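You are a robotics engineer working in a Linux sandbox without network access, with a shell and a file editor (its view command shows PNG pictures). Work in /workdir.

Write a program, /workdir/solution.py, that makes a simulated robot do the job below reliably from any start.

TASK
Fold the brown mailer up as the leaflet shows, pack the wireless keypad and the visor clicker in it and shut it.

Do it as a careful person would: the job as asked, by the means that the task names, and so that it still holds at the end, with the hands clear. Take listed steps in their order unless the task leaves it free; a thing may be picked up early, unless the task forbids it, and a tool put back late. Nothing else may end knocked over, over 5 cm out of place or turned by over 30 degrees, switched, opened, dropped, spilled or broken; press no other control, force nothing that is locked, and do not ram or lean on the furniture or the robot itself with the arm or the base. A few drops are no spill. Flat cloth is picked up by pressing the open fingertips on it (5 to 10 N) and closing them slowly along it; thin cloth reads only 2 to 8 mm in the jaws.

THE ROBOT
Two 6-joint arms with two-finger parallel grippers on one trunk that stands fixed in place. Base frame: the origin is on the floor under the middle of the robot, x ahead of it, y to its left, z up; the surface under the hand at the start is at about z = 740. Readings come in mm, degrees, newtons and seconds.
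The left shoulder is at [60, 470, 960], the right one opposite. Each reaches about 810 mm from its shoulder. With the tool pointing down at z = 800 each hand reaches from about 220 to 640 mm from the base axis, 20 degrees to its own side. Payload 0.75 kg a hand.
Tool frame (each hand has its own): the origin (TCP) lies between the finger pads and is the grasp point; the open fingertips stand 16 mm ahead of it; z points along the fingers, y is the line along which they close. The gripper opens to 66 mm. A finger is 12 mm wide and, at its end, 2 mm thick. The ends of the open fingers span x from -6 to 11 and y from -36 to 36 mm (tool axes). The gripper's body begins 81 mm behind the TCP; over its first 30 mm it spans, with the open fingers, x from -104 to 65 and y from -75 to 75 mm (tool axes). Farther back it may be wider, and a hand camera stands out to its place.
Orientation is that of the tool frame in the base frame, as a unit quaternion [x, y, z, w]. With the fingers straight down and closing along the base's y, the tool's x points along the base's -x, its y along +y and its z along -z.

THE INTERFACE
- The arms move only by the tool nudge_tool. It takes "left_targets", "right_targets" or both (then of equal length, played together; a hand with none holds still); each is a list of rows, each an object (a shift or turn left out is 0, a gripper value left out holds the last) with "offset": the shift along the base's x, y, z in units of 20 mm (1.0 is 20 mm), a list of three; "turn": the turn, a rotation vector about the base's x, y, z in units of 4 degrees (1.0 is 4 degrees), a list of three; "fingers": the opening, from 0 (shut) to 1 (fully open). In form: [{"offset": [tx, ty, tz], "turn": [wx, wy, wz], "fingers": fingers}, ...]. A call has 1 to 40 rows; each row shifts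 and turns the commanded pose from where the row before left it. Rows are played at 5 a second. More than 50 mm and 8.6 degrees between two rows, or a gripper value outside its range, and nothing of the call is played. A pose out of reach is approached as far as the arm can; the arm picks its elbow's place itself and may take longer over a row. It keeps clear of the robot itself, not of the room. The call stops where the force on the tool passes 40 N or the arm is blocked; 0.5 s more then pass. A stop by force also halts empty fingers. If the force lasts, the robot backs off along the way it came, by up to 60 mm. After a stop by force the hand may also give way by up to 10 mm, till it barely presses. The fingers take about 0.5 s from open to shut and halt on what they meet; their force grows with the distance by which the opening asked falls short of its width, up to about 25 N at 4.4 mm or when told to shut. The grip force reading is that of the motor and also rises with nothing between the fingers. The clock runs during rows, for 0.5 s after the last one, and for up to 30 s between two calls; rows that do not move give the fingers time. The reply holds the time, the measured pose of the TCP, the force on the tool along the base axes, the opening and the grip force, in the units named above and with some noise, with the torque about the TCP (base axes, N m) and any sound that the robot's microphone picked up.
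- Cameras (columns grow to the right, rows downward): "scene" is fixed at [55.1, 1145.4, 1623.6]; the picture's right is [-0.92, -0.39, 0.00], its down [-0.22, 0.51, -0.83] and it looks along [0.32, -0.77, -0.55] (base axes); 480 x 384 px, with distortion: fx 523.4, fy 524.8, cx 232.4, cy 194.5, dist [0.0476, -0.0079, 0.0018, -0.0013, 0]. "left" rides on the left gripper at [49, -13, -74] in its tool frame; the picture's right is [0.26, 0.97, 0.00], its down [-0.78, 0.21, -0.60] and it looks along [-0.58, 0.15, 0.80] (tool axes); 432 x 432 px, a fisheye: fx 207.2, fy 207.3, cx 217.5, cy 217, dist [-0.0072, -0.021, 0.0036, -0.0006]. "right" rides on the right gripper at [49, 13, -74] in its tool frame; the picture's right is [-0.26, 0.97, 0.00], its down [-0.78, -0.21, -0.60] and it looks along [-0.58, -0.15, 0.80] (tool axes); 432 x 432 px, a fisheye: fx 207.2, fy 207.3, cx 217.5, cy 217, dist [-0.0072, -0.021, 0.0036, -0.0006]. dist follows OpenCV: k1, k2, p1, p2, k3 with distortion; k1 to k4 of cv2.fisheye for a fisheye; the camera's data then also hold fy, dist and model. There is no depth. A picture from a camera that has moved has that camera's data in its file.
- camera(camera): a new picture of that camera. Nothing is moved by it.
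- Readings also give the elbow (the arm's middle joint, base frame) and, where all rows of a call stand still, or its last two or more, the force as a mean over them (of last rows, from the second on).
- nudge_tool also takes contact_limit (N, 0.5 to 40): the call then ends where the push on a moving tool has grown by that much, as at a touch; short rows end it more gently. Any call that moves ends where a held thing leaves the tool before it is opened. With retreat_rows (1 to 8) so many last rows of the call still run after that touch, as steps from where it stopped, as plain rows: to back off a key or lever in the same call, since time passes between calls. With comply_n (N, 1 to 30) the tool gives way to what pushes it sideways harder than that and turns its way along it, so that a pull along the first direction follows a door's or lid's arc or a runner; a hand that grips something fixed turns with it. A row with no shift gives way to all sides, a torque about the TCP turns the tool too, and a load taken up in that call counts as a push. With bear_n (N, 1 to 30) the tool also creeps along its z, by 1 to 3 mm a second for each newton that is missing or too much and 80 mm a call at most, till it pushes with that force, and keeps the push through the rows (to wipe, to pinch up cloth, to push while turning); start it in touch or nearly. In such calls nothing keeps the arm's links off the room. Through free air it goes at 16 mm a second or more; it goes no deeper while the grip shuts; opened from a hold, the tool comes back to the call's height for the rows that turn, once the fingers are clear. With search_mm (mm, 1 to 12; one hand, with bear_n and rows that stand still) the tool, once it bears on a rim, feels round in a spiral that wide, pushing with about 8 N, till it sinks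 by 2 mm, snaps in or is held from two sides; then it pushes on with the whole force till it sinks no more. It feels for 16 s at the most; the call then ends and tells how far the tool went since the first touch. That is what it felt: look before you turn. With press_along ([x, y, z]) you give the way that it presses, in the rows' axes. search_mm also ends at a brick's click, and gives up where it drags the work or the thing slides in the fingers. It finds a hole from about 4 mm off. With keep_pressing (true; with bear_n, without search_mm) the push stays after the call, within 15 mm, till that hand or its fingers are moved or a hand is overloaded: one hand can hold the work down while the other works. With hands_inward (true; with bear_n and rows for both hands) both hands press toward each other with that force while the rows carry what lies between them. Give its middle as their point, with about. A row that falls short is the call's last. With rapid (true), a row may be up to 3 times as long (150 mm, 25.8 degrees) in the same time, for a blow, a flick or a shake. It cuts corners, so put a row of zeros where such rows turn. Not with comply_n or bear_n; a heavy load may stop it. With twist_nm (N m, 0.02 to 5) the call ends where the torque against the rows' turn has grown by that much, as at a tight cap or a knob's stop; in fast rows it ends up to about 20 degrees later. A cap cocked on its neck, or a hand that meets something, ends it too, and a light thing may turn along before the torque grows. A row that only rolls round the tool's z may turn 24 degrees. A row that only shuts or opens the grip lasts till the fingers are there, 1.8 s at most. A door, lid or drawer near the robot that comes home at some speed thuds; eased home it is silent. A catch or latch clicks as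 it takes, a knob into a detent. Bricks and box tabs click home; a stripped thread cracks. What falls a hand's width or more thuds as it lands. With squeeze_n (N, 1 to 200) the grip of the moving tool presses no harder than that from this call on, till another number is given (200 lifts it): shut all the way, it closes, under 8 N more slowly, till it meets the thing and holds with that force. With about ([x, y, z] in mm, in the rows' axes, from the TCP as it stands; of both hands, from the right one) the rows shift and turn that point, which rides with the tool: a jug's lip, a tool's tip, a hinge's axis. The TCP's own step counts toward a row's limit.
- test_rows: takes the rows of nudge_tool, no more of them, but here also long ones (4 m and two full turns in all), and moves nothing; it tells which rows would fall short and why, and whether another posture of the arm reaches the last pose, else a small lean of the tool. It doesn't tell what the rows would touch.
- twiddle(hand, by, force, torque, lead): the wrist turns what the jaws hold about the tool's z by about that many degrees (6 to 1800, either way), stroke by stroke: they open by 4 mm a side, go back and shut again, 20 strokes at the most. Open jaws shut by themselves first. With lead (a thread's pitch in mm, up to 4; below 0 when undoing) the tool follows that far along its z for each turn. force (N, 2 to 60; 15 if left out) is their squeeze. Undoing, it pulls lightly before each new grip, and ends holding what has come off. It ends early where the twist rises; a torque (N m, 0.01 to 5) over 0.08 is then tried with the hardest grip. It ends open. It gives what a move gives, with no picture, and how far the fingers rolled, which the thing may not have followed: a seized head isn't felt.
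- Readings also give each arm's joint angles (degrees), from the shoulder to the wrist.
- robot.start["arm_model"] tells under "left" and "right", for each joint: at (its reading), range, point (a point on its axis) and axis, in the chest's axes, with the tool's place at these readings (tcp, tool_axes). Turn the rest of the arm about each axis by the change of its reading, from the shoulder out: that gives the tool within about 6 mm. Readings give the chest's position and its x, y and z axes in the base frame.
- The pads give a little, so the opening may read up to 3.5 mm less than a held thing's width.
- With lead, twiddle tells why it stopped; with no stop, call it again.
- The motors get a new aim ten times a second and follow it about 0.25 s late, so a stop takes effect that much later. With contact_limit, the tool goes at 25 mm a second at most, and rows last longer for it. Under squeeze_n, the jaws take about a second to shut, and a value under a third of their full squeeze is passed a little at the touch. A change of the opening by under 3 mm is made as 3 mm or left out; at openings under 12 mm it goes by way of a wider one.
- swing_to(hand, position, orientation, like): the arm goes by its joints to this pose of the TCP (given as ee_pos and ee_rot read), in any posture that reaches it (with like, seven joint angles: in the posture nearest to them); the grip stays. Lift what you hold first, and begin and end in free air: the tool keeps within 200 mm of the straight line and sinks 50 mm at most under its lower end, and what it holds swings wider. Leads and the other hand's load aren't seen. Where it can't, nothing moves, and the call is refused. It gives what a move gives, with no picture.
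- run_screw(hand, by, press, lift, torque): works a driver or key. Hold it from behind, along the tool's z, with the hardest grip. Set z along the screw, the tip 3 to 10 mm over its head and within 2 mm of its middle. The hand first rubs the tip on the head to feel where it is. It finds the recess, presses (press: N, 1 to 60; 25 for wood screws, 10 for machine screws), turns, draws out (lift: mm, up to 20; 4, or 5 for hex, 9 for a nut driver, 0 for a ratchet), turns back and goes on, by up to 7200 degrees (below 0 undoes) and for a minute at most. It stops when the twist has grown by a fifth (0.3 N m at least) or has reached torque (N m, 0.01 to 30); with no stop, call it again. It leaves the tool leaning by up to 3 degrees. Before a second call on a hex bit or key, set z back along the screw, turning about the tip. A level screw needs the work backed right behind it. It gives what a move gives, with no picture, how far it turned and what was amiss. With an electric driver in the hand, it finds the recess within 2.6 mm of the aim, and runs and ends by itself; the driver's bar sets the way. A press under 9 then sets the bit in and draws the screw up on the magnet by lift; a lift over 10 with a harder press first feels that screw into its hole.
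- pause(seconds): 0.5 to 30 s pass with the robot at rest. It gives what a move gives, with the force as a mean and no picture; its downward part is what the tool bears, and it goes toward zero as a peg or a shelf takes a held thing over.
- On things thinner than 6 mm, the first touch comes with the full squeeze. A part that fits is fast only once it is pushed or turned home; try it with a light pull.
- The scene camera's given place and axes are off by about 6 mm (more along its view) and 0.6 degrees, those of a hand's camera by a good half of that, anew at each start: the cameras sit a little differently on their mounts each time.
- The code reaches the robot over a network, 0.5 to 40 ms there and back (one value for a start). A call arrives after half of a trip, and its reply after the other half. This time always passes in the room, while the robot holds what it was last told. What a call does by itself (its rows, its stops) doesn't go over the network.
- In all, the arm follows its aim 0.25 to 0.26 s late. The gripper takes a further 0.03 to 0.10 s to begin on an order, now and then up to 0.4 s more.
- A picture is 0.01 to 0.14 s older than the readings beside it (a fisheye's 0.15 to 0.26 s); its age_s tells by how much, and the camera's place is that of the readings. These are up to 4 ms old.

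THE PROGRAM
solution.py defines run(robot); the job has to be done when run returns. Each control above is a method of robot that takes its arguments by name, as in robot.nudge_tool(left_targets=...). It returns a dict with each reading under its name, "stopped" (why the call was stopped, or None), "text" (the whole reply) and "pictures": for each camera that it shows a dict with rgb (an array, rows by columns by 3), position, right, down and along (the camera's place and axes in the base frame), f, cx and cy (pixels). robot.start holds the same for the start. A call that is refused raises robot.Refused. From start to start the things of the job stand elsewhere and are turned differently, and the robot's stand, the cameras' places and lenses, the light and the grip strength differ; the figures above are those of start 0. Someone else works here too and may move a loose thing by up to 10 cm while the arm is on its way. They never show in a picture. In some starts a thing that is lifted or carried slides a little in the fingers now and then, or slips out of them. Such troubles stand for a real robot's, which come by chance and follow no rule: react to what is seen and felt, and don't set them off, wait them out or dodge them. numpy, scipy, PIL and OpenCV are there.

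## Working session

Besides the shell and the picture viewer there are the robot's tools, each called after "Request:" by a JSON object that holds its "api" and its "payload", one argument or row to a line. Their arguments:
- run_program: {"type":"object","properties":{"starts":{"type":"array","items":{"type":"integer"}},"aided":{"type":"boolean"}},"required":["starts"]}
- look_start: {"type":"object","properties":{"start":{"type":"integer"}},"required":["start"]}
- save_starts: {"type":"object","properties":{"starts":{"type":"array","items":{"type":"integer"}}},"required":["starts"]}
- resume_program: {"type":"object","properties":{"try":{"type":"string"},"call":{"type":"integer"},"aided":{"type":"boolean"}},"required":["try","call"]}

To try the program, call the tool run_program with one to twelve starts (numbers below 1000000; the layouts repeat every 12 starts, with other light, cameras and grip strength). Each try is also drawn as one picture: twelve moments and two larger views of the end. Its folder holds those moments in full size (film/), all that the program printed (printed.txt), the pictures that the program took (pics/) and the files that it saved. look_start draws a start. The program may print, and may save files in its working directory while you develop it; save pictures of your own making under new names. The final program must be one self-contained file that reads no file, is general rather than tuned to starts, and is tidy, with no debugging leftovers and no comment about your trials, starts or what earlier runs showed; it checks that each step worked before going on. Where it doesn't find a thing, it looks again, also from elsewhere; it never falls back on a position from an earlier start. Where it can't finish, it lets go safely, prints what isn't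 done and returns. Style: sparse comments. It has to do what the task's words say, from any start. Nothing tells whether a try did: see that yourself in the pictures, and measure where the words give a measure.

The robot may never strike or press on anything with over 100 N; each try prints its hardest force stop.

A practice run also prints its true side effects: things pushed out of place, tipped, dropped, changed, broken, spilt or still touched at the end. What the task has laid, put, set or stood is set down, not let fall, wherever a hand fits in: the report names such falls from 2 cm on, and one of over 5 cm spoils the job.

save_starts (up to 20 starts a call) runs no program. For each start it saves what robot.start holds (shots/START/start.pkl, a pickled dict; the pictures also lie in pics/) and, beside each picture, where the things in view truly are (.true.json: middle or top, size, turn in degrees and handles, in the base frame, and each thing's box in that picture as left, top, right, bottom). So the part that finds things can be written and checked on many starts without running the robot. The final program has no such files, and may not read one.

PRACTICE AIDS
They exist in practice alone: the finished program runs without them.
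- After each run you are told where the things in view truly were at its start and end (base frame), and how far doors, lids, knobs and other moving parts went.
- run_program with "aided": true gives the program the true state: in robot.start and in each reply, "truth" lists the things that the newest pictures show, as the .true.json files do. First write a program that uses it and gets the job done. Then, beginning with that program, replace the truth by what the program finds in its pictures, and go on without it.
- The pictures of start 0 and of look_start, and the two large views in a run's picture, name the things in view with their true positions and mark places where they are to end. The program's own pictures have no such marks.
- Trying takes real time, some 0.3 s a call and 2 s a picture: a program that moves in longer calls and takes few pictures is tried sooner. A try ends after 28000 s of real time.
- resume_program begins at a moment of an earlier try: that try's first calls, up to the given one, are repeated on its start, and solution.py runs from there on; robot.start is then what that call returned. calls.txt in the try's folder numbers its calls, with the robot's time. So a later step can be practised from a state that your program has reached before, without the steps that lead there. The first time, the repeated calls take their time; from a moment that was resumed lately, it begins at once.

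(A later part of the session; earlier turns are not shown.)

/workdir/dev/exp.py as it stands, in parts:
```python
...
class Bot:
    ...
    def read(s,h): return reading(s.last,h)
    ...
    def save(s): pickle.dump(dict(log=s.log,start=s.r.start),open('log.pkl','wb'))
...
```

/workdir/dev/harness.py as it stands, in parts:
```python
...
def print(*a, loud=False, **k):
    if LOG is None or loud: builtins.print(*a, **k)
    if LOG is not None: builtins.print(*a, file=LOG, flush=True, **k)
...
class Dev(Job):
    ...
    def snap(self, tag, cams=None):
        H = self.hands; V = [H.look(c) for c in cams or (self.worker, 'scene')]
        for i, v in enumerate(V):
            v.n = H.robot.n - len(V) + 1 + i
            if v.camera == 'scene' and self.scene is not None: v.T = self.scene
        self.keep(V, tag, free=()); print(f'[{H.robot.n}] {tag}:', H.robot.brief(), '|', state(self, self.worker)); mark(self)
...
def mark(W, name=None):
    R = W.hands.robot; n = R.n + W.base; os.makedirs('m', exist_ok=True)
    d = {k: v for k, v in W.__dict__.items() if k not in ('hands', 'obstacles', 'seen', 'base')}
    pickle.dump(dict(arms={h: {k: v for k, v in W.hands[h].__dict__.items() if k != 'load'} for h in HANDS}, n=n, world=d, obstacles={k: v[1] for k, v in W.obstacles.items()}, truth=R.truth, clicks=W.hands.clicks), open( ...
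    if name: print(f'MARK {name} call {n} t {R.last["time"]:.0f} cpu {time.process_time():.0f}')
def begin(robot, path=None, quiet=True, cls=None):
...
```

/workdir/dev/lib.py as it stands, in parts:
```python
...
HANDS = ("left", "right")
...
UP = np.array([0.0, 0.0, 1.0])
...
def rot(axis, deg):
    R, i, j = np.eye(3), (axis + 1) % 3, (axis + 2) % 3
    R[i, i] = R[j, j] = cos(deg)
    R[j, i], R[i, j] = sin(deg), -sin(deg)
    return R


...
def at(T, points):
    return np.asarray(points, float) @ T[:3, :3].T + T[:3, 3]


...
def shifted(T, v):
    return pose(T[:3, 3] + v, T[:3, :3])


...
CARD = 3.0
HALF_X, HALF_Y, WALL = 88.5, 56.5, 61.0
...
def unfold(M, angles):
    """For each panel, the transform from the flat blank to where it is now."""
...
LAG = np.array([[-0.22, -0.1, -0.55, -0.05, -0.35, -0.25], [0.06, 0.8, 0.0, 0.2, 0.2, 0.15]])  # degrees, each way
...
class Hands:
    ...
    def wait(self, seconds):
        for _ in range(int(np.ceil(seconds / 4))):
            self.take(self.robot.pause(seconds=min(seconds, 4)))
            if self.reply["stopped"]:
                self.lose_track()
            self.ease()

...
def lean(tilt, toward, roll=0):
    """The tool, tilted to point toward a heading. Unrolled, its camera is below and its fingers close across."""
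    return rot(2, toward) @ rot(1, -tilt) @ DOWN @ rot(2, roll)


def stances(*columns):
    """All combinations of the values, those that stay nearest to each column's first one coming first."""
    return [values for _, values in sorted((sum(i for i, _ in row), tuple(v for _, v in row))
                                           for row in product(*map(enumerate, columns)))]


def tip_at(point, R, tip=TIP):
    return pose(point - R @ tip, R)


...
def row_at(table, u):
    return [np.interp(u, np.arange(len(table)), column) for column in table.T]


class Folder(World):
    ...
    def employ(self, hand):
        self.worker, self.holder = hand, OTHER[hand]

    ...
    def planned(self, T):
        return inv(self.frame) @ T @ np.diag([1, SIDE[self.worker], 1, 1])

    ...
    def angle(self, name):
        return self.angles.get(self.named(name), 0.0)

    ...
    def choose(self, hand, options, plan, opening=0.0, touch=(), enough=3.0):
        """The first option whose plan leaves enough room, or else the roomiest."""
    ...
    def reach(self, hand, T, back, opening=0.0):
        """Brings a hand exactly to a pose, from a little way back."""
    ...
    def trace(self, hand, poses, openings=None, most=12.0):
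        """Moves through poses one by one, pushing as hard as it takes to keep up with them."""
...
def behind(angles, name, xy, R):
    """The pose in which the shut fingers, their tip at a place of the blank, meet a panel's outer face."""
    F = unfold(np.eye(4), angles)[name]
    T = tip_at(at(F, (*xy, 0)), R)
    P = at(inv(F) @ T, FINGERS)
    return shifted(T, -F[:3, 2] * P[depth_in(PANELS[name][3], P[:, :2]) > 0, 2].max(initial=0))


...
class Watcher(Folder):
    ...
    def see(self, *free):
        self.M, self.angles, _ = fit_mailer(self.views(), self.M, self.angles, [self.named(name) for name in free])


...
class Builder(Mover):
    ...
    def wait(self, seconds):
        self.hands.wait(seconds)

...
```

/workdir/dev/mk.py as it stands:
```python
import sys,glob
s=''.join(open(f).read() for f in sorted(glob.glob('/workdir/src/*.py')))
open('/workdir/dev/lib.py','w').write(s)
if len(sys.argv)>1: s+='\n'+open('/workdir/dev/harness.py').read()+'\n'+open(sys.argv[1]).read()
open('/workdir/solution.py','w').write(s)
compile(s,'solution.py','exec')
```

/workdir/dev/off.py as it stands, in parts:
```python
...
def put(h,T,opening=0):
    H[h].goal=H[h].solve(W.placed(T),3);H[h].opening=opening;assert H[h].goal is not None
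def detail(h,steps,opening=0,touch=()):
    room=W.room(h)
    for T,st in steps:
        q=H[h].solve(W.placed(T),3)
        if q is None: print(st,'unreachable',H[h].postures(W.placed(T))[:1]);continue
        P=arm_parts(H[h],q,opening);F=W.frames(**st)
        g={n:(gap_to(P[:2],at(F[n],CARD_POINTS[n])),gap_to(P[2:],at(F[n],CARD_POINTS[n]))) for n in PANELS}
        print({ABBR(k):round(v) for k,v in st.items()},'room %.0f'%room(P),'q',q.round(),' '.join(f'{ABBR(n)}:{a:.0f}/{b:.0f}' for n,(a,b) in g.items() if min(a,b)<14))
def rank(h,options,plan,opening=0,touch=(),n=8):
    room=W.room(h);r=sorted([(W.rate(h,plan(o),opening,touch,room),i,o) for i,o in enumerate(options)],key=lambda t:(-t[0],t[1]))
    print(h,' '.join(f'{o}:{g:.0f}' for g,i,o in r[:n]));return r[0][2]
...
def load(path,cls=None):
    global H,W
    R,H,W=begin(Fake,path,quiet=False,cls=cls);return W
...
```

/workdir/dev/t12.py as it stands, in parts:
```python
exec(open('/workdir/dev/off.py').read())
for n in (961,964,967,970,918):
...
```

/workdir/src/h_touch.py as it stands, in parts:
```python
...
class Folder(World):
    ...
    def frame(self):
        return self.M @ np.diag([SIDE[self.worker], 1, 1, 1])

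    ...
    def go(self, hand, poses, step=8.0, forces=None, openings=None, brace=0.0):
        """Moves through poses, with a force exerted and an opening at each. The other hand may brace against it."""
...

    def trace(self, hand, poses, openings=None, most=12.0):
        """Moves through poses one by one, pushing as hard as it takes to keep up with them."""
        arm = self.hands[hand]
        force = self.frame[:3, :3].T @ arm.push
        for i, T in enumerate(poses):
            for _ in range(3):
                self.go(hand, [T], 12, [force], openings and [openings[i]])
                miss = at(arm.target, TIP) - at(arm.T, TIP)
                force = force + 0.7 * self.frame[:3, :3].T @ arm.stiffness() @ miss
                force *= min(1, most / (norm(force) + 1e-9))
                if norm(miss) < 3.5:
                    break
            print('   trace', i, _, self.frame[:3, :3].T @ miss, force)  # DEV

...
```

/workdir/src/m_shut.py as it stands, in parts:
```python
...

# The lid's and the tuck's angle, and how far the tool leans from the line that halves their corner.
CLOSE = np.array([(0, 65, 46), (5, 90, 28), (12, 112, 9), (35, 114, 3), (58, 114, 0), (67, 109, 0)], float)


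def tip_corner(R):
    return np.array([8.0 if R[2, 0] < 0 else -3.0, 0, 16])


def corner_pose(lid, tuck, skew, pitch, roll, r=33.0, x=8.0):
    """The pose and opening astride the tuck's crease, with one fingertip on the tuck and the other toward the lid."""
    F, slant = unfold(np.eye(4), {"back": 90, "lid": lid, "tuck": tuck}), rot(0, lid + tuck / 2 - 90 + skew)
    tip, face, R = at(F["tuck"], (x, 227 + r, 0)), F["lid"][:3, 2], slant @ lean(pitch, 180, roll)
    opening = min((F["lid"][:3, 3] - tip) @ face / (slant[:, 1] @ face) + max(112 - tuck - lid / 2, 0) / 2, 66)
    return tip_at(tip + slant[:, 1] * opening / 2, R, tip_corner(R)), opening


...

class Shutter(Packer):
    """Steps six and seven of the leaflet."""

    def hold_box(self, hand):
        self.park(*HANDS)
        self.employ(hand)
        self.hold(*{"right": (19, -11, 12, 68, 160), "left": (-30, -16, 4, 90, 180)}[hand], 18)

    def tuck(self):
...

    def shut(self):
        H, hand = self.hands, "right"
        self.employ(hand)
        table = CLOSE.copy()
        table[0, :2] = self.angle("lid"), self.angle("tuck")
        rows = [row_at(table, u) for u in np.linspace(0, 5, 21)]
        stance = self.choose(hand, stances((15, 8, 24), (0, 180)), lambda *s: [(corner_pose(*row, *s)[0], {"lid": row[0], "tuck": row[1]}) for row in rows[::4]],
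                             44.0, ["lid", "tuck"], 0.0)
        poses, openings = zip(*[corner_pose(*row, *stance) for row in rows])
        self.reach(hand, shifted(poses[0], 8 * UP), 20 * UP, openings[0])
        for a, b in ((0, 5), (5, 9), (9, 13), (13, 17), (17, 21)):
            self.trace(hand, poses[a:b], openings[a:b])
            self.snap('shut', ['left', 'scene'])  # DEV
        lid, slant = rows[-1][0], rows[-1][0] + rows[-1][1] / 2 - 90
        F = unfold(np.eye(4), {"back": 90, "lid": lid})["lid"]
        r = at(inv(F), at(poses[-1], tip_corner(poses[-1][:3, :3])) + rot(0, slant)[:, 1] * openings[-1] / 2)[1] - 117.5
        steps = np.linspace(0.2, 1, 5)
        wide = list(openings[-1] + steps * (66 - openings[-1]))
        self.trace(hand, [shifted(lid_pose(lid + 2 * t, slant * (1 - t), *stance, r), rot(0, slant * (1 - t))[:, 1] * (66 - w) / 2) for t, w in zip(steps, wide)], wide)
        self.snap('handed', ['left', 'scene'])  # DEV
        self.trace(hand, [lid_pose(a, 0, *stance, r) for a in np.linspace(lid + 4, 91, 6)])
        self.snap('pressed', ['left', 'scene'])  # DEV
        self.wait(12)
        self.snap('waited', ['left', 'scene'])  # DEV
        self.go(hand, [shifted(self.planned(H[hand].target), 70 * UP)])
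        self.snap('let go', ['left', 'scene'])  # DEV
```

```bash
cd /workdir; head -20 runs/060_start12/printed.txt; cat > dev/ps.py <<'E'
import sys,glob
from PIL import Image,ImageDraw
# ps.py run start camera nlast [x0 y0 x1 y1] : last pictures of one camera, cropped
d=glob.glob(f'/workdir/runs/{int(sys.argv[1]):03d}_start{sys.argv[2]}')[0]
fs=sorted(glob.glob(f'{d}/pics/*_{sys.argv[3]}.png'),key=lambda f:int(f.split('/')[-1].split('_')[0]))[-int(sys.argv[4]):]
box=tuple(map(int,sys.argv[5:9])) if len(sys.argv)>5 else None
cols=min(len(fs),4);S=Image.new('RGB',(400*cols,400*((len(fs)+cols-1)//cols)))
for k,f in enumerate(fs):
    i=Image.open(f).convert('RGB');i=(i.crop(box) if box else i).resize((400,400),Image.BICUBIC);ImageDraw.Draw(i).text((3,3),f.split('/')[-1],fill=(255,255,0));S.paste(i,(400*(k%cols),400*(k//cols)))
S.save('/workdir/v/a.png')
E
python3 dev/ps.py 60 12 left 11 100 100 400 400
```

```text
/workdir/runs/060_start12
[965] run: box=356,-38,-99 back=89 front=90 Lbe=90 Lfe=90 Linner=86 Lwing=97 Louter=90 Ltop=94 Rbe=90 Rfe=90 Rinner=86 Rwing=90 Router=90 Rtop=93 tuck=68  
MARK near call 965 t 1494 cpu 1
   trace 0 1 [ 0.8  0.2 -0.3] [ 1.2 -0.6 -2.7]
   trace 1 2 [ 1.6  0.3 -4.5] [ 4.1 -0.2 -7.4]
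   trace 2 1 [-0.9 -1.1 -2.2] [ 2.1 -0.1 -9.7]
   trace 3 0 [-0.8 -1.1 -1. ] [  1.6  -0.3 -10.1]
   trace 4 0 [-0.7 -0.5 -0.8] [  1.   -0.3 -10.6]
[985] shut: box=356,-39,-99 back=90 lid=4 tuck=92 | r tip [  3.4  37.2 167.6] aim [  2.7  36.7 166.8] F [-7.6  6.   3.1] w 45.5
   trace 0 0 [-0.6  0.5  2.2] [ 1.4 -0.2 -9.4]
   trace 1 0 [-0.4 -0.8 -0.1] [ 1.3 -0.4 -9.5]
   trace 2 0 [ 0.5  0.5 -0.3] [ 1.5 -0.3 -9.5]
   trace 3 0 [-0.3  2.   2.2] [ 1.3  0.4 -8.8]
[991] shut: back=91 Lwing=96 lid=11 tuck=120 | r tip [  3.   21.4 147.5] aim [  2.7  23.4 149.7] F [-2.1  2.   6.6] w 33.5
   trace 0 0 [-1.5 -0.4  0.9] [ 0.6 -0.2 -9.4]
   trace 1 0 [-0.3 -1.5 -2. ] [  0.2  -0.5 -10.3]
   trace 2 0 [ 0.2 -0.1 -2.6] [ -0.3  -0.3 -11.4]
   trace 3 0 [ 0.5  2.  -2.7] [ -1.1   0.8 -11.9]
[997] shut: box=348,-37,-100 lid=28 tuck=124 | r tip [  2.2  -8.2 130.5] aim [  2.7  -6.2 127.7] F [-6.3  3.8  5.1] w 35.6
   trace 0 0 [ 0.3  3.  -1.5] [ -1.2   1.1 -11.9]
```

View /workdir/v/a.png

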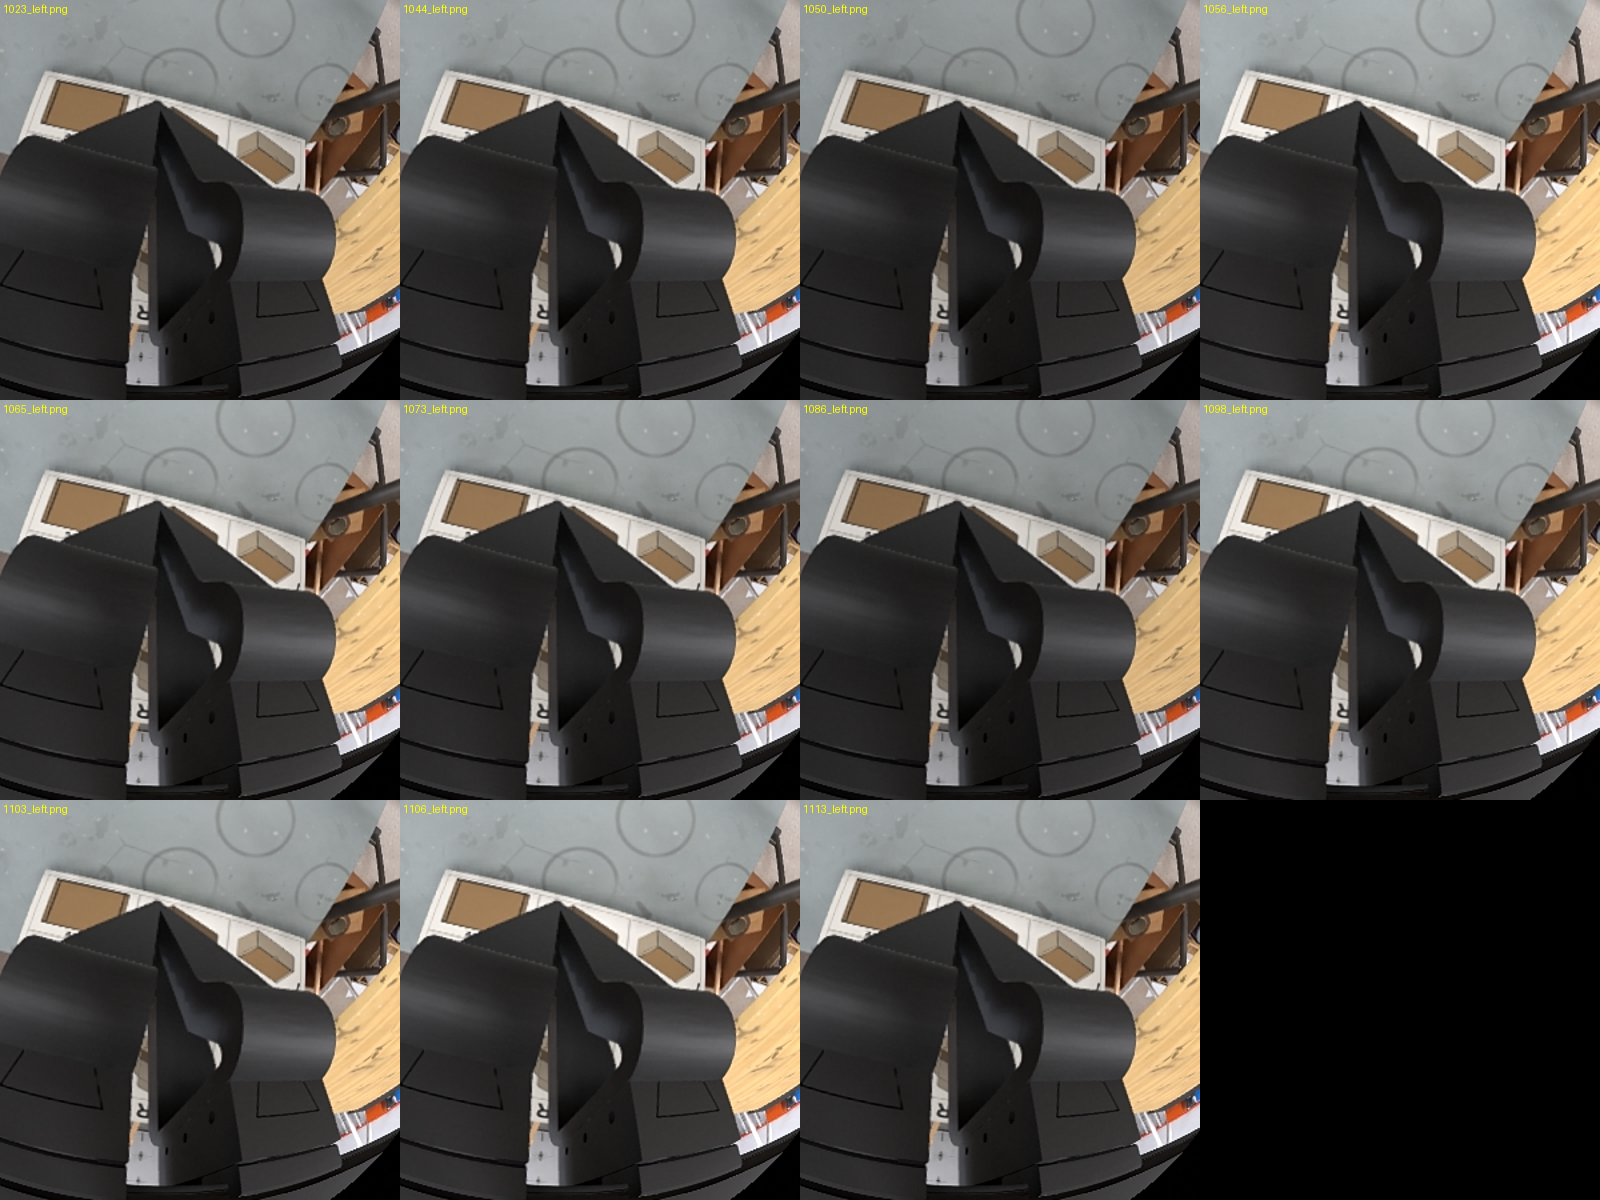

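```bash
cd /workdir; python3 - <<'E'
s=open('src/h_touch.py').read()
s=s.replace('''most=12.0):''','''most=16.0):''').replace('''            for _ in range(3):
                self.go(hand, [T], 12,''','''            for _ in range(3):
                arm.goal, arm.way = arm.q, np.zeros(6)
                self.go(hand, [T], 20,''').replace("force + 0.7 * self","force + 0.6 * self")
open('src/h_touch.py','w').write(s)
s=open('src/m_shut.py').read()
s=s.replace("(12, 112, 9), (35, 114, 3), (58, 114, 0), (67, 109, 0)]","(12, 106, 11), (35, 106, 5), (58, 106, 0), (72, 102, -5)]").replace("r=33.0, x=8.0","r=29.0, x=8.0").replace("max(112 - tuck - lid / 2, 0)","max(106 - tuck - lid / 2, 0)")
s=s.replace("lid, slant = rows[-1][0], rows[-1][0] + rows[-1][1] / 2 - 90","lid, slant = rows[-1][0], rows[-1][0] + rows[-1][1] / 2 - 90 + rows[-1][2]").replace("lid + 2 * t","lid + 4 * t").replace("np.linspace(lid + 4, 91, 6)","np.linspace(lid + 7, 91, 4)")
s=s.replace("['left', 'scene']","['right', 'scene']")
open('src/m_shut.py','w').write(s)
E
cat > dev/e11.py <<'E'
def run(robot):
    R,H,W=begin(robot,'/workdir/runs/060_start12/m/965.pkl',quiet=False)
    for h in HANDS: H[h].lag=LAG.copy()
    W.shut(); W.wait(20); W.snap('later',['left','right','scene'])
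E
python3 dev/mk.py dev/e11.py
```

```text
(no output)
```

Request:
{"api": "resume_program", "payload": {
  "try": "060_start12",
  "call": 965,
  "aided": true
}}

```text
start 12: the program ran to its end; ended at 1592 s after 88 calls; force stops 0; side effects: none; picture: runs/061_start12/film.png
truly, at the start (base frame, mm): brown mailer middle [348.0, 23.0, 741.0], turned -118.0 degrees; wireless keypad middle [548.0, -341.0, 749.0], turned 74.0 degrees; brown mailer inside top [352.0, 21.0, 743.0], turned -118.0 degrees; visor clicker middle [426.0, 338.0, 748.0], turned -137.0 degrees; brown mailer left outer wall middle [404.0, 128.0, 741.0], turned to -0.0 degrees (shut 90.0, open 0.0); brown mailer left wall top middle [420.0, 158.0, 741.0], turned to 0.0 degrees (shut 90.0, open 0.0); brown mailer left inner wall middle [435.0, 188.0, 741.0], turned to 0.0 degrees (shut 90.0, open 0.0); brown mailer left front ear middle [324.0, 160.0, 741.0], turned to -0.0 degrees (shut 90.0, open 0.0); brown mailer left back ear middle [475.0, 80.0, 741.0], turned to 0.0 degrees (shut 90.0, open 0.0); brown mailer front wall middle [272.0, 64.0, 741.0], turned to 0.0 degrees (shut 90.0, open 0.0); brown mailer back wall middle [425.0, -18.0, 741.0], turned to -0.0 degrees (shut 90.0, open 0.0); brown mailer left lid wing middle [548.0, 30.0, 741.0], turned to 0.0 degrees (shut 90.0, open 0.0); brown mailer lid middle [500.0, -58.0, 741.0], turned to -0.0 degrees (shut 90.0, open 0.0); brown mailer right outer wall middle [292.0, -82.0, 741.0], turned to -0.0 degrees (shut 90.0, open 0.0); brown mailer right front ear middle [221.0, -34.0, 741.0], turned to -0.0 degrees (shut 90.0, open 0.0); brown mailer right back ear middle [372.0, -114.0, 741.0], turned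 to 0.0 degrees (shut 90.0, open 0.0)
truly, at the end (base frame, mm): brown mailer middle [367.0, -39.0, 741.0], turned -99.0 degrees; brown mailer inside top [371.0, -40.0, 743.0], turned -99.0 degrees; visor clicker middle [338.0, -12.0, 751.0], turned 167.0 degrees; brown mailer tuck flap middle [311.0, -30.0, 856.0], turned to 65.0 degrees (shut 90.0, open 0.0); brown mailer lid middle [378.0, -41.0, 836.0], turned to 51.8 degrees (shut 90.0, open 0.0); brown mailer left lid wing middle [376.0, 34.0, 818.0], turned to 97.1 degrees (shut 90.0, open 0.0); brown mailer right lid wing middle [351.0, -115.0, 818.0], turned to 89.9 degrees (shut 90.0, open 0.0); brown mailer front wall middle [311.0, -30.0, 772.0], turned to 90.6 degrees (shut 90.0, open 0.0); brown mailer left wall top middle [381.0, 45.0, 802.0], turned to 93.5 degrees (shut 90.0, open 0.0); brown mailer right wall top middle [353.0, -124.0, 802.0], turned to 92.9 degrees (shut 90.0, open 0.0); brown mailer right inner wall middle [353.0, -120.0, 772.0], turned to 86.5 degrees (shut 90.0, open 0.0); brown mailer left outer wall middle [381.0, 48.0, 772.0], turned to 89.6 degrees (shut 90.0, open 0.0); brown mailer right outer wall middle [352.0, -127.0, 772.0], turned to 89.6 degrees (shut 90.0, open 0.0); brown mailer back wall middle [422.0, -49.0, 772.0], turned to 91.2 degrees (shut 90.0, open 0.0); mailer leaflet middle [654.0, 365.0, 873.0], turned -90.0 degrees
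truly, parts that move: brown mailer left outer wall turns from 90 (shut) to 0 (open) degrees: -0 at the start, -0 to 89.6 on the way, 89.6 at the end; brown mailer left wall top turns from 90 (shut) to 0 (open) degrees: 0 at the start, 0 to 93.6 on the way, 93.5 at the end; brown mailer left inner wall turns from 90 (shut) to 0 (open) degrees: 0 at the start, 0 to 85.7 on the way, 85.7 at the end; brown mailer left front ear turns from 90 (shut) to 0 (open) degrees: -0 at the start, -0 to 89.5 on the way, 89.5 at the end; brown mailer left back ear turns from 90 (shut) to 0 (open) degrees: 0 at the start, 0 to 89.5 on the way, 89.5 at the end; brown mailer front wall turns from 90 (shut) to 0 (open) degrees: 0 at the start, 0 to 90.9 on the way, 90.6 at the end; brown mailer back wall turns from 90 (shut) to 0 (open) degrees: -0 at the start, -0 to 91.3 on the way, 91.2 at the end; brown mailer left lid wing turns from 90 (shut) to 0 (open) degrees: 0 at the start, 0 to 110.2 on the way, 97.1 at the end
Lfe=90 Linner=86 Lwing=97 Louter=90 Ltop=94 lid=5 Rbe=90 Rfe=90 Rinner=86 Rwing=90 Router=90 Rtop=93 tuck=88 | r tip [  2.4  38.  169.9] aim [  2.7  37.1 167.9] F [-8.   5.2  2.9] w 40.0
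   trace 0 0 [0.5 1.5 0.3] [ 3.2 -0.4 -9.5]
   trace 1 0 [ 0.4 -0.7 -1.4] [ 3.3 -0.6 -9.9]
   trace 2 0 [-0.1 -0.6 -1.3] [  3.1  -0.7 -10.4]
   trace 3 0 [-0.6  0.2 -1.1] [  2.5  -0.4 -10.9]
[991] shut: back=91 lid=11 tuck=107 | r tip [  3.3  23.7 155.8] aim [  2.7  23.8 154.7] F [-9.7  5.9  3. ] w 34.3
   trace 0 0 [-1.5 -1.1 -0.9] [  2.1  -0.7 -10.9]
   trace 1 0 [-1.4 -1.1 -2.1] [  0.9  -0.6 -11.9]
   trace 2 0 [-0.1  2.2  0.8] [  0.6   0.1 -11.8]
   trace 3 0 [ 0.2  2.6 -0. ] [  0.2   1.  -12.1]
[997] shut: box=355,-39,-99 lid=34 tuck=111 | r tip [  2.5 -10.8 133. ] aim [  2.7  -8.3 132.9] F [-8.7  3.9  4.1] w 33.5
   trace 0 0 [-1.   2.   1.1] [ -0.2   0.9 -11.9]
   trace 1 0 [-1.1  3.   0.1] [ -1.6   2.3 -12.5]
   trace 2 1 [-2.1  2.1 -0.3] [ -4.6   5.1 -12.9]
   trace 3 0 [-2.2  0.6  1.9] [ -5.8   5.6 -12.8]
[1004] shut: box=361,-41,-99 Lwing=95 lid=60 tuck=104 | r tip [  4.9 -29.5  99.2] aim [  2.7 -28.9 101.1] F [-3.7 -0.6  5.4] w 36.1
   trace 0 2 [-1.5 -2.6 -1.6] [ -7.7   3.5 -13.6]
   trace 1 1 [ 1.3  0.3 -1.5] [ -7.8   4.6 -13.1]
   trace 2 0 [0.7 1.  1.8] [ -6.9   4.6 -12.2]
   trace 3 1 [1.8 1.  0.9] [ -7.6   4.9 -11.3]
[1014] shut: box=369,-41,-99 front=91 lid=75 tuck=79 | r tip [  0.9 -35.3  77.8] aim [  2.7 -34.3  78.8] F [ 8.1 -1.7  2.8] w 41.1
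   trace 0 1 [1.1 1.  0.7] [ -7.4   4.3 -12.5]
   trace 1 1 [ 1.7 -0.1 -0.7] [ -5.8   3.2 -13.3]
   trace 2 1 [-0.5  0.3  0.2] [ -6.3   2.9 -14.4]
   trace 3 0 [-0.6 -0.5  1.8] [ -6.1   2.6 -13.7]
   trace 4 1 [ 0.2 -1.4 -1.1] [ -6.1   1.6 -14.7]
[1025] handed: lid=77 tuck=70 | r tip [  2.5 -48.3  84.8] aim [  2.7 -49.7  83.7] F [-4.8  2.5  1.7] w 65.5
   trace 0 0 [-0.4 -1.2  0.4] [ -6.2   1.6 -14.4]
   trace 1 2 [ 0.1 -2.2 -3.9] [ -6.7   0.4 -14.5]
   trace 2 2 [ 2.1 -2.4 -8.3] [ -5.8  -0.1 -14.9]
   trace 3 2 [  3.1  -2.9 -13.3] [ -5.4   0.1 -15.1]
[1037] pressed: box=369,-38,-100 Lwing=98 lid=82 | r tip [ -0.4 -49.4  77.4] aim [  2.7 -52.3  64.1] F [ 2.4  1.1 20.4] w 65.5
[1042] waited: Lwing=110 lid=84 tuck=66 | r tip [ -0.3 -50.6  73.6] aim [  2.7 -52.3  64.1] F [ 1.6  1.1 16.5] w 65.8
[1045] let go: box=367,-39,-99 Lwing=97 lid=52 tuck=65 | r tip [ -0.7 -53.2 148. ] aim [  2.7 -52.3 134.1] F [ 1.3 -0.3 -4. ] w 65.5
[1053] later:  | r tip [ -3.6 -52.8 155.6] aim [  2.7 -52.3 134.1] F [-2.1  0.9 -1.6] w 65.5
```

```bash
cd /workdir; python3 dev/ps.py 61 12 right 10
```

```text
(no output)
```

View /workdir/v/a.png

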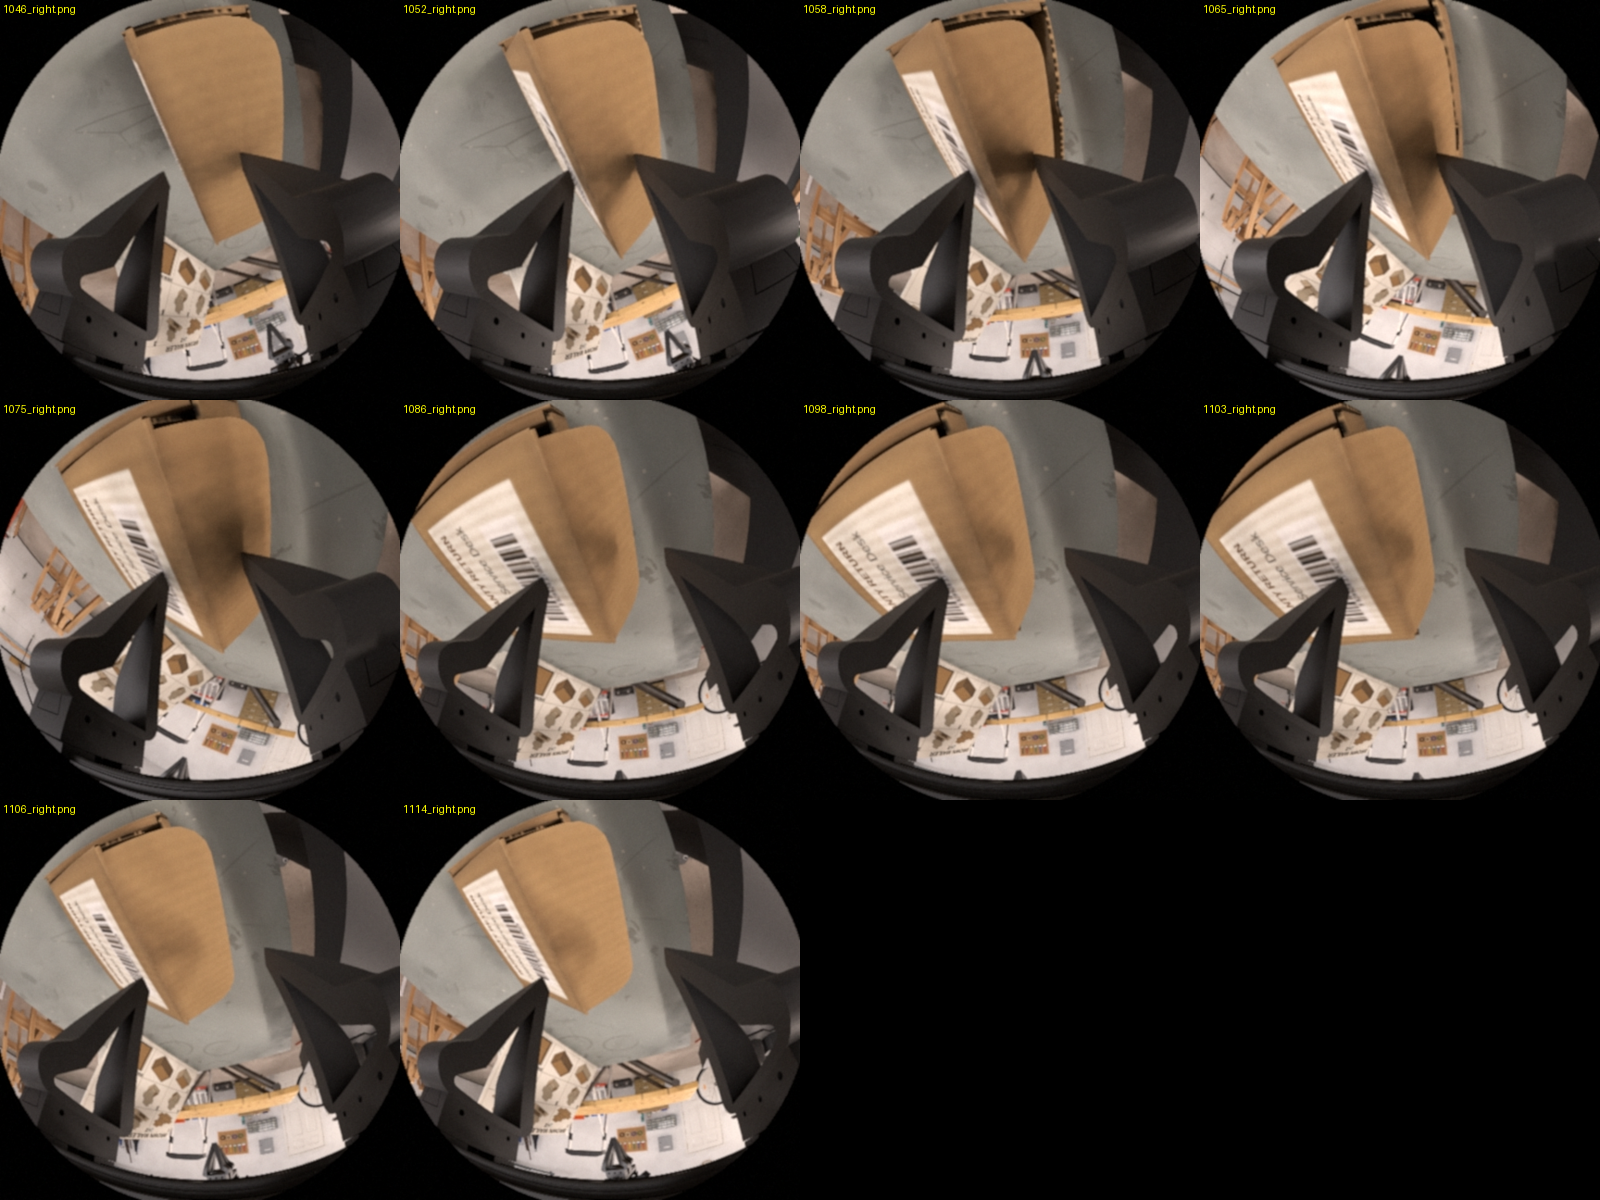

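```bash
cd /workdir; python3 - <<'E'
s=open('src/m_shut.py').read()
s=s.replace("(12, 106, 11), (35, 106, 5), (58, 106, 0), (72, 102, -5)]","(12, 110, 9), (35, 113, 3), (60, 115, 0), (71, 107, -2)]").replace("r=29.0, x=8.0","r=30.0, x=8.0").replace("max(106 - tuck - lid / 2, 0)","max(110 - tuck - lid / 2, 0)")
open('src/m_shut.py','w').write(s)
s=open('src/h_touch.py').read()
s=s.replace("            print('   trace', i, _, self.frame[:3, :3].T @ miss, force)  # DEV","            if _ == 2: print('   trace', i, self.frame[:3, :3].T @ miss, force)  # DEV")
open('src/h_touch.py','w').write(s)
E
python3 dev/mk.py dev/e11.py
```

```text
(no output)
```

Request:
{"api": "resume_program", "payload": {
  "try": "060_start12",
  "call": 965,
  "aided": true
}}

```text
start 12: the program ran to its end; ended at 1593 s after 90 calls; force stops 0; side effects: none; picture: runs/062_start12/film.png
truly, at the start (base frame, mm): brown mailer middle [348.0, 23.0, 741.0], turned -118.0 degrees; wireless keypad middle [548.0, -341.0, 749.0], turned 74.0 degrees; brown mailer inside top [352.0, 21.0, 743.0], turned -118.0 degrees; visor clicker middle [426.0, 338.0, 748.0], turned -137.0 degrees; brown mailer left outer wall middle [404.0, 128.0, 741.0], turned to -0.0 degrees (shut 90.0, open 0.0); brown mailer left wall top middle [420.0, 158.0, 741.0], turned to 0.0 degrees (shut 90.0, open 0.0); brown mailer left inner wall middle [435.0, 188.0, 741.0], turned to 0.0 degrees (shut 90.0, open 0.0); brown mailer left front ear middle [324.0, 160.0, 741.0], turned to -0.0 degrees (shut 90.0, open 0.0); brown mailer left back ear middle [475.0, 80.0, 741.0], turned to 0.0 degrees (shut 90.0, open 0.0); brown mailer front wall middle [272.0, 64.0, 741.0], turned to 0.0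 degrees (shut 90.0, open 0.0); brown mailer back wall middle [425.0, -18.0, 741.0], turned to -0.0 degrees (shut 90.0, open 0.0); brown mailer left lid wing middle [548.0, 30.0, 741.0], turned to 0.0 degrees (shut 90.0, open 0.0); brown mailer lid middle [500.0, -58.0, 741.0], turned to -0.0 degrees (shut 90.0, open 0.0); brown mailer right outer wall middle [292.0, -82.0, 741.0], turned to -0.0 degrees (shut 90.0, open 0.0); brown mailer right front ear middle [221.0, -34.0, 741.0], turned to -0.0 degrees (shut 90.0, open 0.0); brown mailer right back ear middle [372.0, -114.0, 741.0], turned to 0.0 degrees (shut 90.0, open 0.0)
truly, at the end (base frame, mm): brown mailer middle [372.0, -36.0, 741.0], turned -99.0 degrees; visor clicker middle [344.0, -5.0, 751.0], turned 168.0 degrees; brown mailer tuck flap middle [317.0, -28.0, 857.0], turned to 62.6 degrees (shut 90.0, open 0.0); brown mailer lid middle [384.0, -38.0, 836.0], turned to 51.7 degrees (shut 90.0, open 0.0); brown mailer left lid wing middle [381.0, 38.0, 818.0], turned to 97.1 degrees (shut 90.0, open 0.0); brown mailer right lid wing middle [358.0, -112.0, 818.0], turned to 89.9 degrees (shut 90.0, open 0.0); brown mailer front wall middle [316.0, -28.0, 772.0], turned to 89.6 degrees (shut 90.0, open 0.0); brown mailer right wall top middle [360.0, -120.0, 802.0], turned to 92.8 degrees (shut 90.0, open 0.0); brown mailer left wall top middle [385.0, 48.0, 802.0], turned to 93.5 degrees (shut 90.0, open 0.0); brown mailer right front ear middle [328.0, -116.0, 771.0], turned to 89.5 degrees (shut 90.0, open 0.0); brown mailer right inner wall middle [360.0, -117.0, 772.0], turned to 86.5 degrees (shut 90.0, open 0.0); brown mailer right outer wall middle [359.0, -124.0, 772.0], turned to 89.6 degrees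 (shut 90.0, open 0.0); brown mailer left outer wall middle [386.0, 51.0, 772.0], turned to 89.6 degrees (shut 90.0, open 0.0); brown mailer back wall middle [428.0, -44.0, 772.0], turned to 91.0 degrees (shut 90.0, open 0.0); mailer leaflet middle [654.0, 365.0, 873.0], turned -90.0 degrees
truly, parts that move: brown mailer left outer wall turns from 90 (shut) to 0 (open) degrees: -0 at the start, -0 to 89.6 on the way, 89.6 at the end; brown mailer left wall top turns from 90 (shut) to 0 (open) degrees: 0 at the start, 0 to 93.6 on the way, 93.5 at the end; brown mailer left inner wall turns from 90 (shut) to 0 (open) degrees: 0 at the start, 0 to 85.7 on the way, 85.7 at the end; brown mailer left front ear turns from 90 (shut) to 0 (open) degrees: -0 at the start, -0 to -0 on the way, -0 at the end; brown mailer left back ear turns from 90 (shut) to 0 (open) degrees: 0 at the start, 0 to 0 on the way, 0 at the end; brown mailer front wall turns from 90 (shut) to 0 (open) degrees: 0 at the start, 0 to 89.7 on the way, 89.6 at the end; brown mailer back wall turns from 90 (shut) to 0 (open) degrees: -0 at the start, -0 to 91.3 on the way, 91 at the end; brown mailer left lid wing turns from 90 (shut) to 0 (open) degrees: 0 at the start, 0 to 106.2 on the way, 97.1 at the end
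/workdir/runs/062_start12
   trace 1 [ 0.6  1.  -4.6] [ 2.7 -0.9 -7.1]
[985] shut: box=356,-38,-99 back=90 front=90 Lbe=90 Lfe=90 Linner=86 Lwing=97 Louter=90 Ltop=94 lid=4 Rbe=90 Rfe=90 Rinner=86 Rwing=90 Router=90 Rtop=93 tuck=91 | r tip [  2.5  37.7 168.4] aim [  2.7  37.6 167.5] F [-9.9  6.2  2.7] w 43.2
[991] shut: back=91 lid=10 tuck=109 | r tip [  2.4  23.  154.5] aim [  2.7  24.1 152.3] F [-9.6  5.1  2.4] w 33.8
[998] shut: box=356,-39,-99 Lwing=95 lid=33 tuck=116 | r tip [  2.8  -8.  130.5] aim [  2.7  -6.4 130.3] F [-9.9  3.7  4.5] w 34.3
   trace 2 [-2.5  0.7  2.7] [ -7.    5.3 -13.4]
   trace 3 [ 0.2 -1.7 -2.3] [ -7.9   3.4 -13.5]
[1008] shut: box=368,-41,-97 front=89 lid=60 tuck=99 | r tip [  2.5 -25.9  99.1] aim [  2.7 -27.7  96.8] F [-0.9  1.3 13.9] w 35.1
   trace 0 [-0.1 -2.8 -6.4] [ -8.    1.8 -13.7]
[1017] shut: box=372,-41,-98 lid=74 tuck=77 | r tip [  4.7 -34.9  79.3] aim [  2.7 -33.8  79.9] F [-1.3 -0.3  3.3] w 38.7
   trace 0 [-0.2  0.9  2.8] [ -6.9   3.9 -11.4]
[1027] handed: box=372,-38,-98 lid=76 tuck=69 | r tip [  2.8 -49.7  86.1] aim [  2.7 -51.3  85.5] F [ 4.8 -1.6  2.6] w 66.0
   trace 1 [ 1.5 -0.3 -3.9] [ -5.4   0.9 -15. ]
   trace 2 [ 1.5 -1.6 -9.3] [ -5.9   1.1 -14.8]
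   trace 3 [  3.1  -2.3 -14.5] [ -5.8   1.1 -14.9]
[1039] pressed: box=373,-36,-99 back=90 Lwing=97 lid=82 | r tip [ -0.5 -52.   78.6] aim [  2.7 -54.3  64.1] F [ 7.   0.  22.4] w 65.8
[1044] waited: front=90 Lwing=106 lid=84 tuck=63 | r tip [ -0.6 -52.5  75.6] aim [  2.7 -54.3  64.1] F [ 3.8 -0.3 18.3] w 66.0
[1047] let go: box=372,-36,-99 back=91 Lwing=97 lid=52 | r tip [ -2.5 -53.8 149.1] aim [  2.7 -54.3 134.1] F [ 1.2 -0.4 -4.3] w 66.0
[1055] later:  | r tip [ -4.6 -52.2 155.7] aim [  2.7 -54.3 134.1] F [-2.9  1.1 -1.3] w 66.0
```

```bash
cd /workdir; python3 - <<'E'
s=open('src/m_shut.py').read()
i=s.index("# The lid's and the tuck's angle");j=s.index("def tip_corner")
s=s[:i]+'''# The lid's and the tuck's angle, the tool's slant toward the front, and the gap from its rear finger to the lid.
CLOSE = np.array([(0, 65, -8, 26), (8, 85, -8, 16), (20, 100, -3, 10), (38, 113, 8, 6), (58, 116, 21, 3), (71, 108, 29, 0)], float)
SHUT_X = -15.0


'''+s[j:]
i=s.index("def corner_pose");j=s.index("class Shutter")
s=s[:i]+'''def corner_pose(lid, tuck, slant, gap, pitch, roll, r=31.0):
    """The pose and opening astride the tuck's crease, with one fingertip on the tuck and the other toward the lid."""
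    F, across = unfold(np.eye(4), {"back": 90, "lid": lid, "tuck": tuck}), rot(0, slant)[:, 1]
    tip, face, R = at(F["tuck"], (SHUT_X, 227 + r, 0)), F["lid"][:3, 2], rot(0, slant) @ lean(pitch, 180, roll)
    opening = min((F["lid"][:3, 3] - tip) @ face / (across @ face) + gap, 66)
    return tip_at(tip + across * opening / 2, R, tip_corner(R)), opening


def lid_pose(lid, slant, opening, r, pitch, roll):
    """The hand with its rear fingertip on the lid."""
    R = rot(0, slant) @ lean(pitch, 180, roll)
    tip = at(unfold(np.eye(4), {"back": 90, "lid": lid})["lid"], (SHUT_X, 117.5 + r, 0))
    return tip_at(tip - rot(0, slant)[:, 1] * opening / 2, R, tip_corner(R))


'''+s[j:]
i=s.index('    def shut(self):')
s=s[:i]+'''    def back_up(self):
        """Sets the holding hand's fingers behind the back wall, so that the box cannot slide away."""
        def plan(x, *stance):
            return [(behind({"back": 90}, "back", (x, HALF_Y + 38), lean(*stance)), {})]

        options = stances((-22, -34), (62, 54, 70), (-32, -26, -40), (0, 40, -40, 90))
        T = plan(*self.choose(self.holder, options, plan, 0.0, ["back"]))[0][0]
        self.reach(self.holder, shifted(T, (0, 7, 0)), (-15, 12, 12))
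        self.go(self.holder, [shifted(T, (0, 1, 0))])

    def shut(self):
        H, hand = self.hands, self.worker
        table = CLOSE.copy()
        table[0, :2] = self.angle("lid"), self.angle("tuck")
        rows = [row_at(table, u) for u in np.linspace(0, 5, 21)]
        stance = self.choose(hand, stances((18, 10, 26), (0, 180)), lambda *s: [(corner_pose(*row, *s)[0], {"lid": row[0], "tuck": row[1]}) for row in rows[::4]],
                             44.0, ["lid", "tuck"], 0.0)
        poses, openings = zip(*[corner_pose(*row, *stance) for row in rows])
        self.reach(hand, shifted(poses[0], 8 * UP), 20 * UP, openings[0])
        for a, b in ((0, 5), (5, 9), (9, 13), (13, 17), (17, 21)):
            self.trace(hand, poses[a:b], openings[a:b])
            self.snap('shut')  # DEV
        lid, _, slant, _ = rows[-1]
        tip = at(poses[-1], tip_corner(poses[-1][:3, :3])) + rot(0, slant)[:, 1] * openings[-1] / 2
        r = norm(tip[1:] - (HALF_Y, WALL + CARD / 2))
        rows = np.linspace((lid, slant, openings[-1]), (lid + 5, 0, 66), 6)[1:]
        self.trace(hand, [lid_pose(*row, r, *stance) for row in rows], list(rows[:, 2]))
        self.snap('handed')  # DEV
        self.trace(hand, [lid_pose(a, 0, 66, r, *stance) for a in np.linspace(lid + 8, 92, 4)])
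        self.snap('pressed')  # DEV
        self.wait(12)
        self.snap('waited')  # DEV
        self.go(hand, [shifted(self.planned(H[hand].target), 70 * UP)])
        self.snap('let go')  # DEV
'''
open('src/m_shut.py','w').write(s)
E
cat > dev/e11.py <<'E'
def run(robot):
    R,H,W=begin(robot,'/workdir/runs/060_start12/m/965.pkl',quiet=False)
    for h in HANDS: H[h].lag=LAG.copy()
    W.employ('left'); W.back_up(); W.see(); mark(W,'backed')
    W.shut(); W.wait(20); W.snap('later',['left','right','scene'])
E
python3 dev/mk.py dev/e11.py; cat > dev/t1.py <<'E'
exec(open('/workdir/dev/off.py').read())
W=load('/workdir/runs/060_start12/m/965.pkl')
W.employ('left')
def plan(x, *stance): return [(behind({"back": 90}, "back", (x, HALF_Y + 38), lean(*stance)), {})]
o=rank('right',stances((-22, -34), (62, 54, 70), (-32, -26, -40), (0, 40, -40, 90)),lambda o:plan(*o),0,['back'],20)
o=(-22,62,-32,0);detail('right',plan(*o));put('right',plan(*o)[0][0])
for st in ((18,0),(18,180),(26,0)):
    detail('left',[(corner_pose(*row,*st)[0],{'lid':row[0],'tuck':row[1]}) for row in CLOSE]+[(lid_pose(92,0,66,75,*st),{'lid':90,'tuck':90})],44)
print([round(corner_pose(*row,18,0)[1]) for row in CLOSE])
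E
timeout 100 python3 dev/t1.py
```

```text
/workdir
right (-34, 62, -40, -40):12 (-22, 62, -40, 40):11 (-34, 62, -40, 40):11 (-34, 70, -40, 0):10 (-22, 70, -40, 0):10 (-34, 62, -40, 90):9 (-22, 62, -40, 90):9 (-34, 54, -40, 40):8 (-22, 62, -40, 0):8 (-34, 62, -40, 0):8 (-22, 70, -40, 40):7 (-34, 70, -40, 40):7 (-22, 70, -32, -40):7 (-22, 70, -40, -40):7 (-34, 70, -40, -40):7 (-22, 70, -32, 0):7 (-34, 70, -32, -40):7 (-34, 70, -32, 0):7 (-22, 54, -40, 40):7 (-34, 62, -32, 90):7
{} room 14 q [  30.   53.   83.   67.   67. -128.] back:1/30 lid:3/15 Rbe:14/30 Rwing:6/18
{'lid': np.float64(0.0), 'tuck': np.float64(65.0)} unreachable []
{'lid': np.float64(8.0), 'tuck': np.float64(85.0)} unreachable []
{'lid': 20, 'tuck': 100} room 30 q [ 54.  53.  36.  15.  81. -45.] lid:8/30 tuck:4/30
{'lid': 38, 'tuck': 113} room 30 q [ 59.  42.  63.   7.  58. -44.] lid:6/30 tuck:4/30
{'lid': 58, 'tuck': 116} room 30 q [ 64.  37.  79.  -9.  39. -31.] lid:5/30 tuck:5/30
{'lid': 71, 'tuck': 108} room 25 q [ 68.  37.  87. -29.  30. -13.] front:6/30 lid:2/30 tuck:5/30
{'lid': 90, 'tuck': 90} room 30 q [ 60.  44.  71.  15.  53. -46.] lid:1/30
{'lid': np.float64(0.0), 'tuck': np.float64(65.0)} unreachable []
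{'lid': np.float64(8.0), 'tuck': np.float64(85.0)} unreachable []
{'lid': 20, 'tuck': 100} room 30 q [ 54.  52.  40.  16.  80. 134.] lid:8/30 tuck:4/30
{'lid': 38, 'tuck': 113} room 30 q [ 59.  41.  65.   7.  57. 136.] lid:5/30 tuck:4/30
{'lid': 58, 'tuck': 116} room 30 q [ 64.  37.  81.  -9.  38. 148.] lid:5/30 tuck:5/30
{'lid': 71, 'tuck': 108} room 23 q [ 67.  36.  88. -29.  29. 167.] front:6/30 lid:2/30 tuck:5/30
{'lid': 90, 'tuck': 90} room 30 q [ 60.  44.  72.  15.  52. 134.] lid:1/30
{'lid': np.float64(0.0), 'tuck': np.float64(65.0)} unreachable []
{'lid': 8, 'tuck': 85} room 30 q [ 50.  58.  27.  25.  86. -47.] lid:11/30 tuck:3/30
{'lid': 20, 'tuck': 100} room 30 q [ 52.  46.  51.  23.  69. -51.] lid:8/30 tuck:4/30
{'lid': 38, 'tuck': 113} room 30 q [ 57.  38.  72.  17.  48. -52.] lid:6/27 tuck:5/28
{'lid': 58, 'tuck': 116} room 30 q [ 62.  34.  87.   1.  28. -42.] lid:5/24 tuck:5/25
{'lid': 71, 'tuck': 108} room 28 q [ 65.  35.  93. -25.  17. -18.] front:6/30 lid:2/25 tuck:5/26
{'lid': 90, 'tuck': 90} room 30 q [ 58.  41.  79.  25.  44. -56.] lid:1/30
[55, 50, 45, 41, 41, 42]
```

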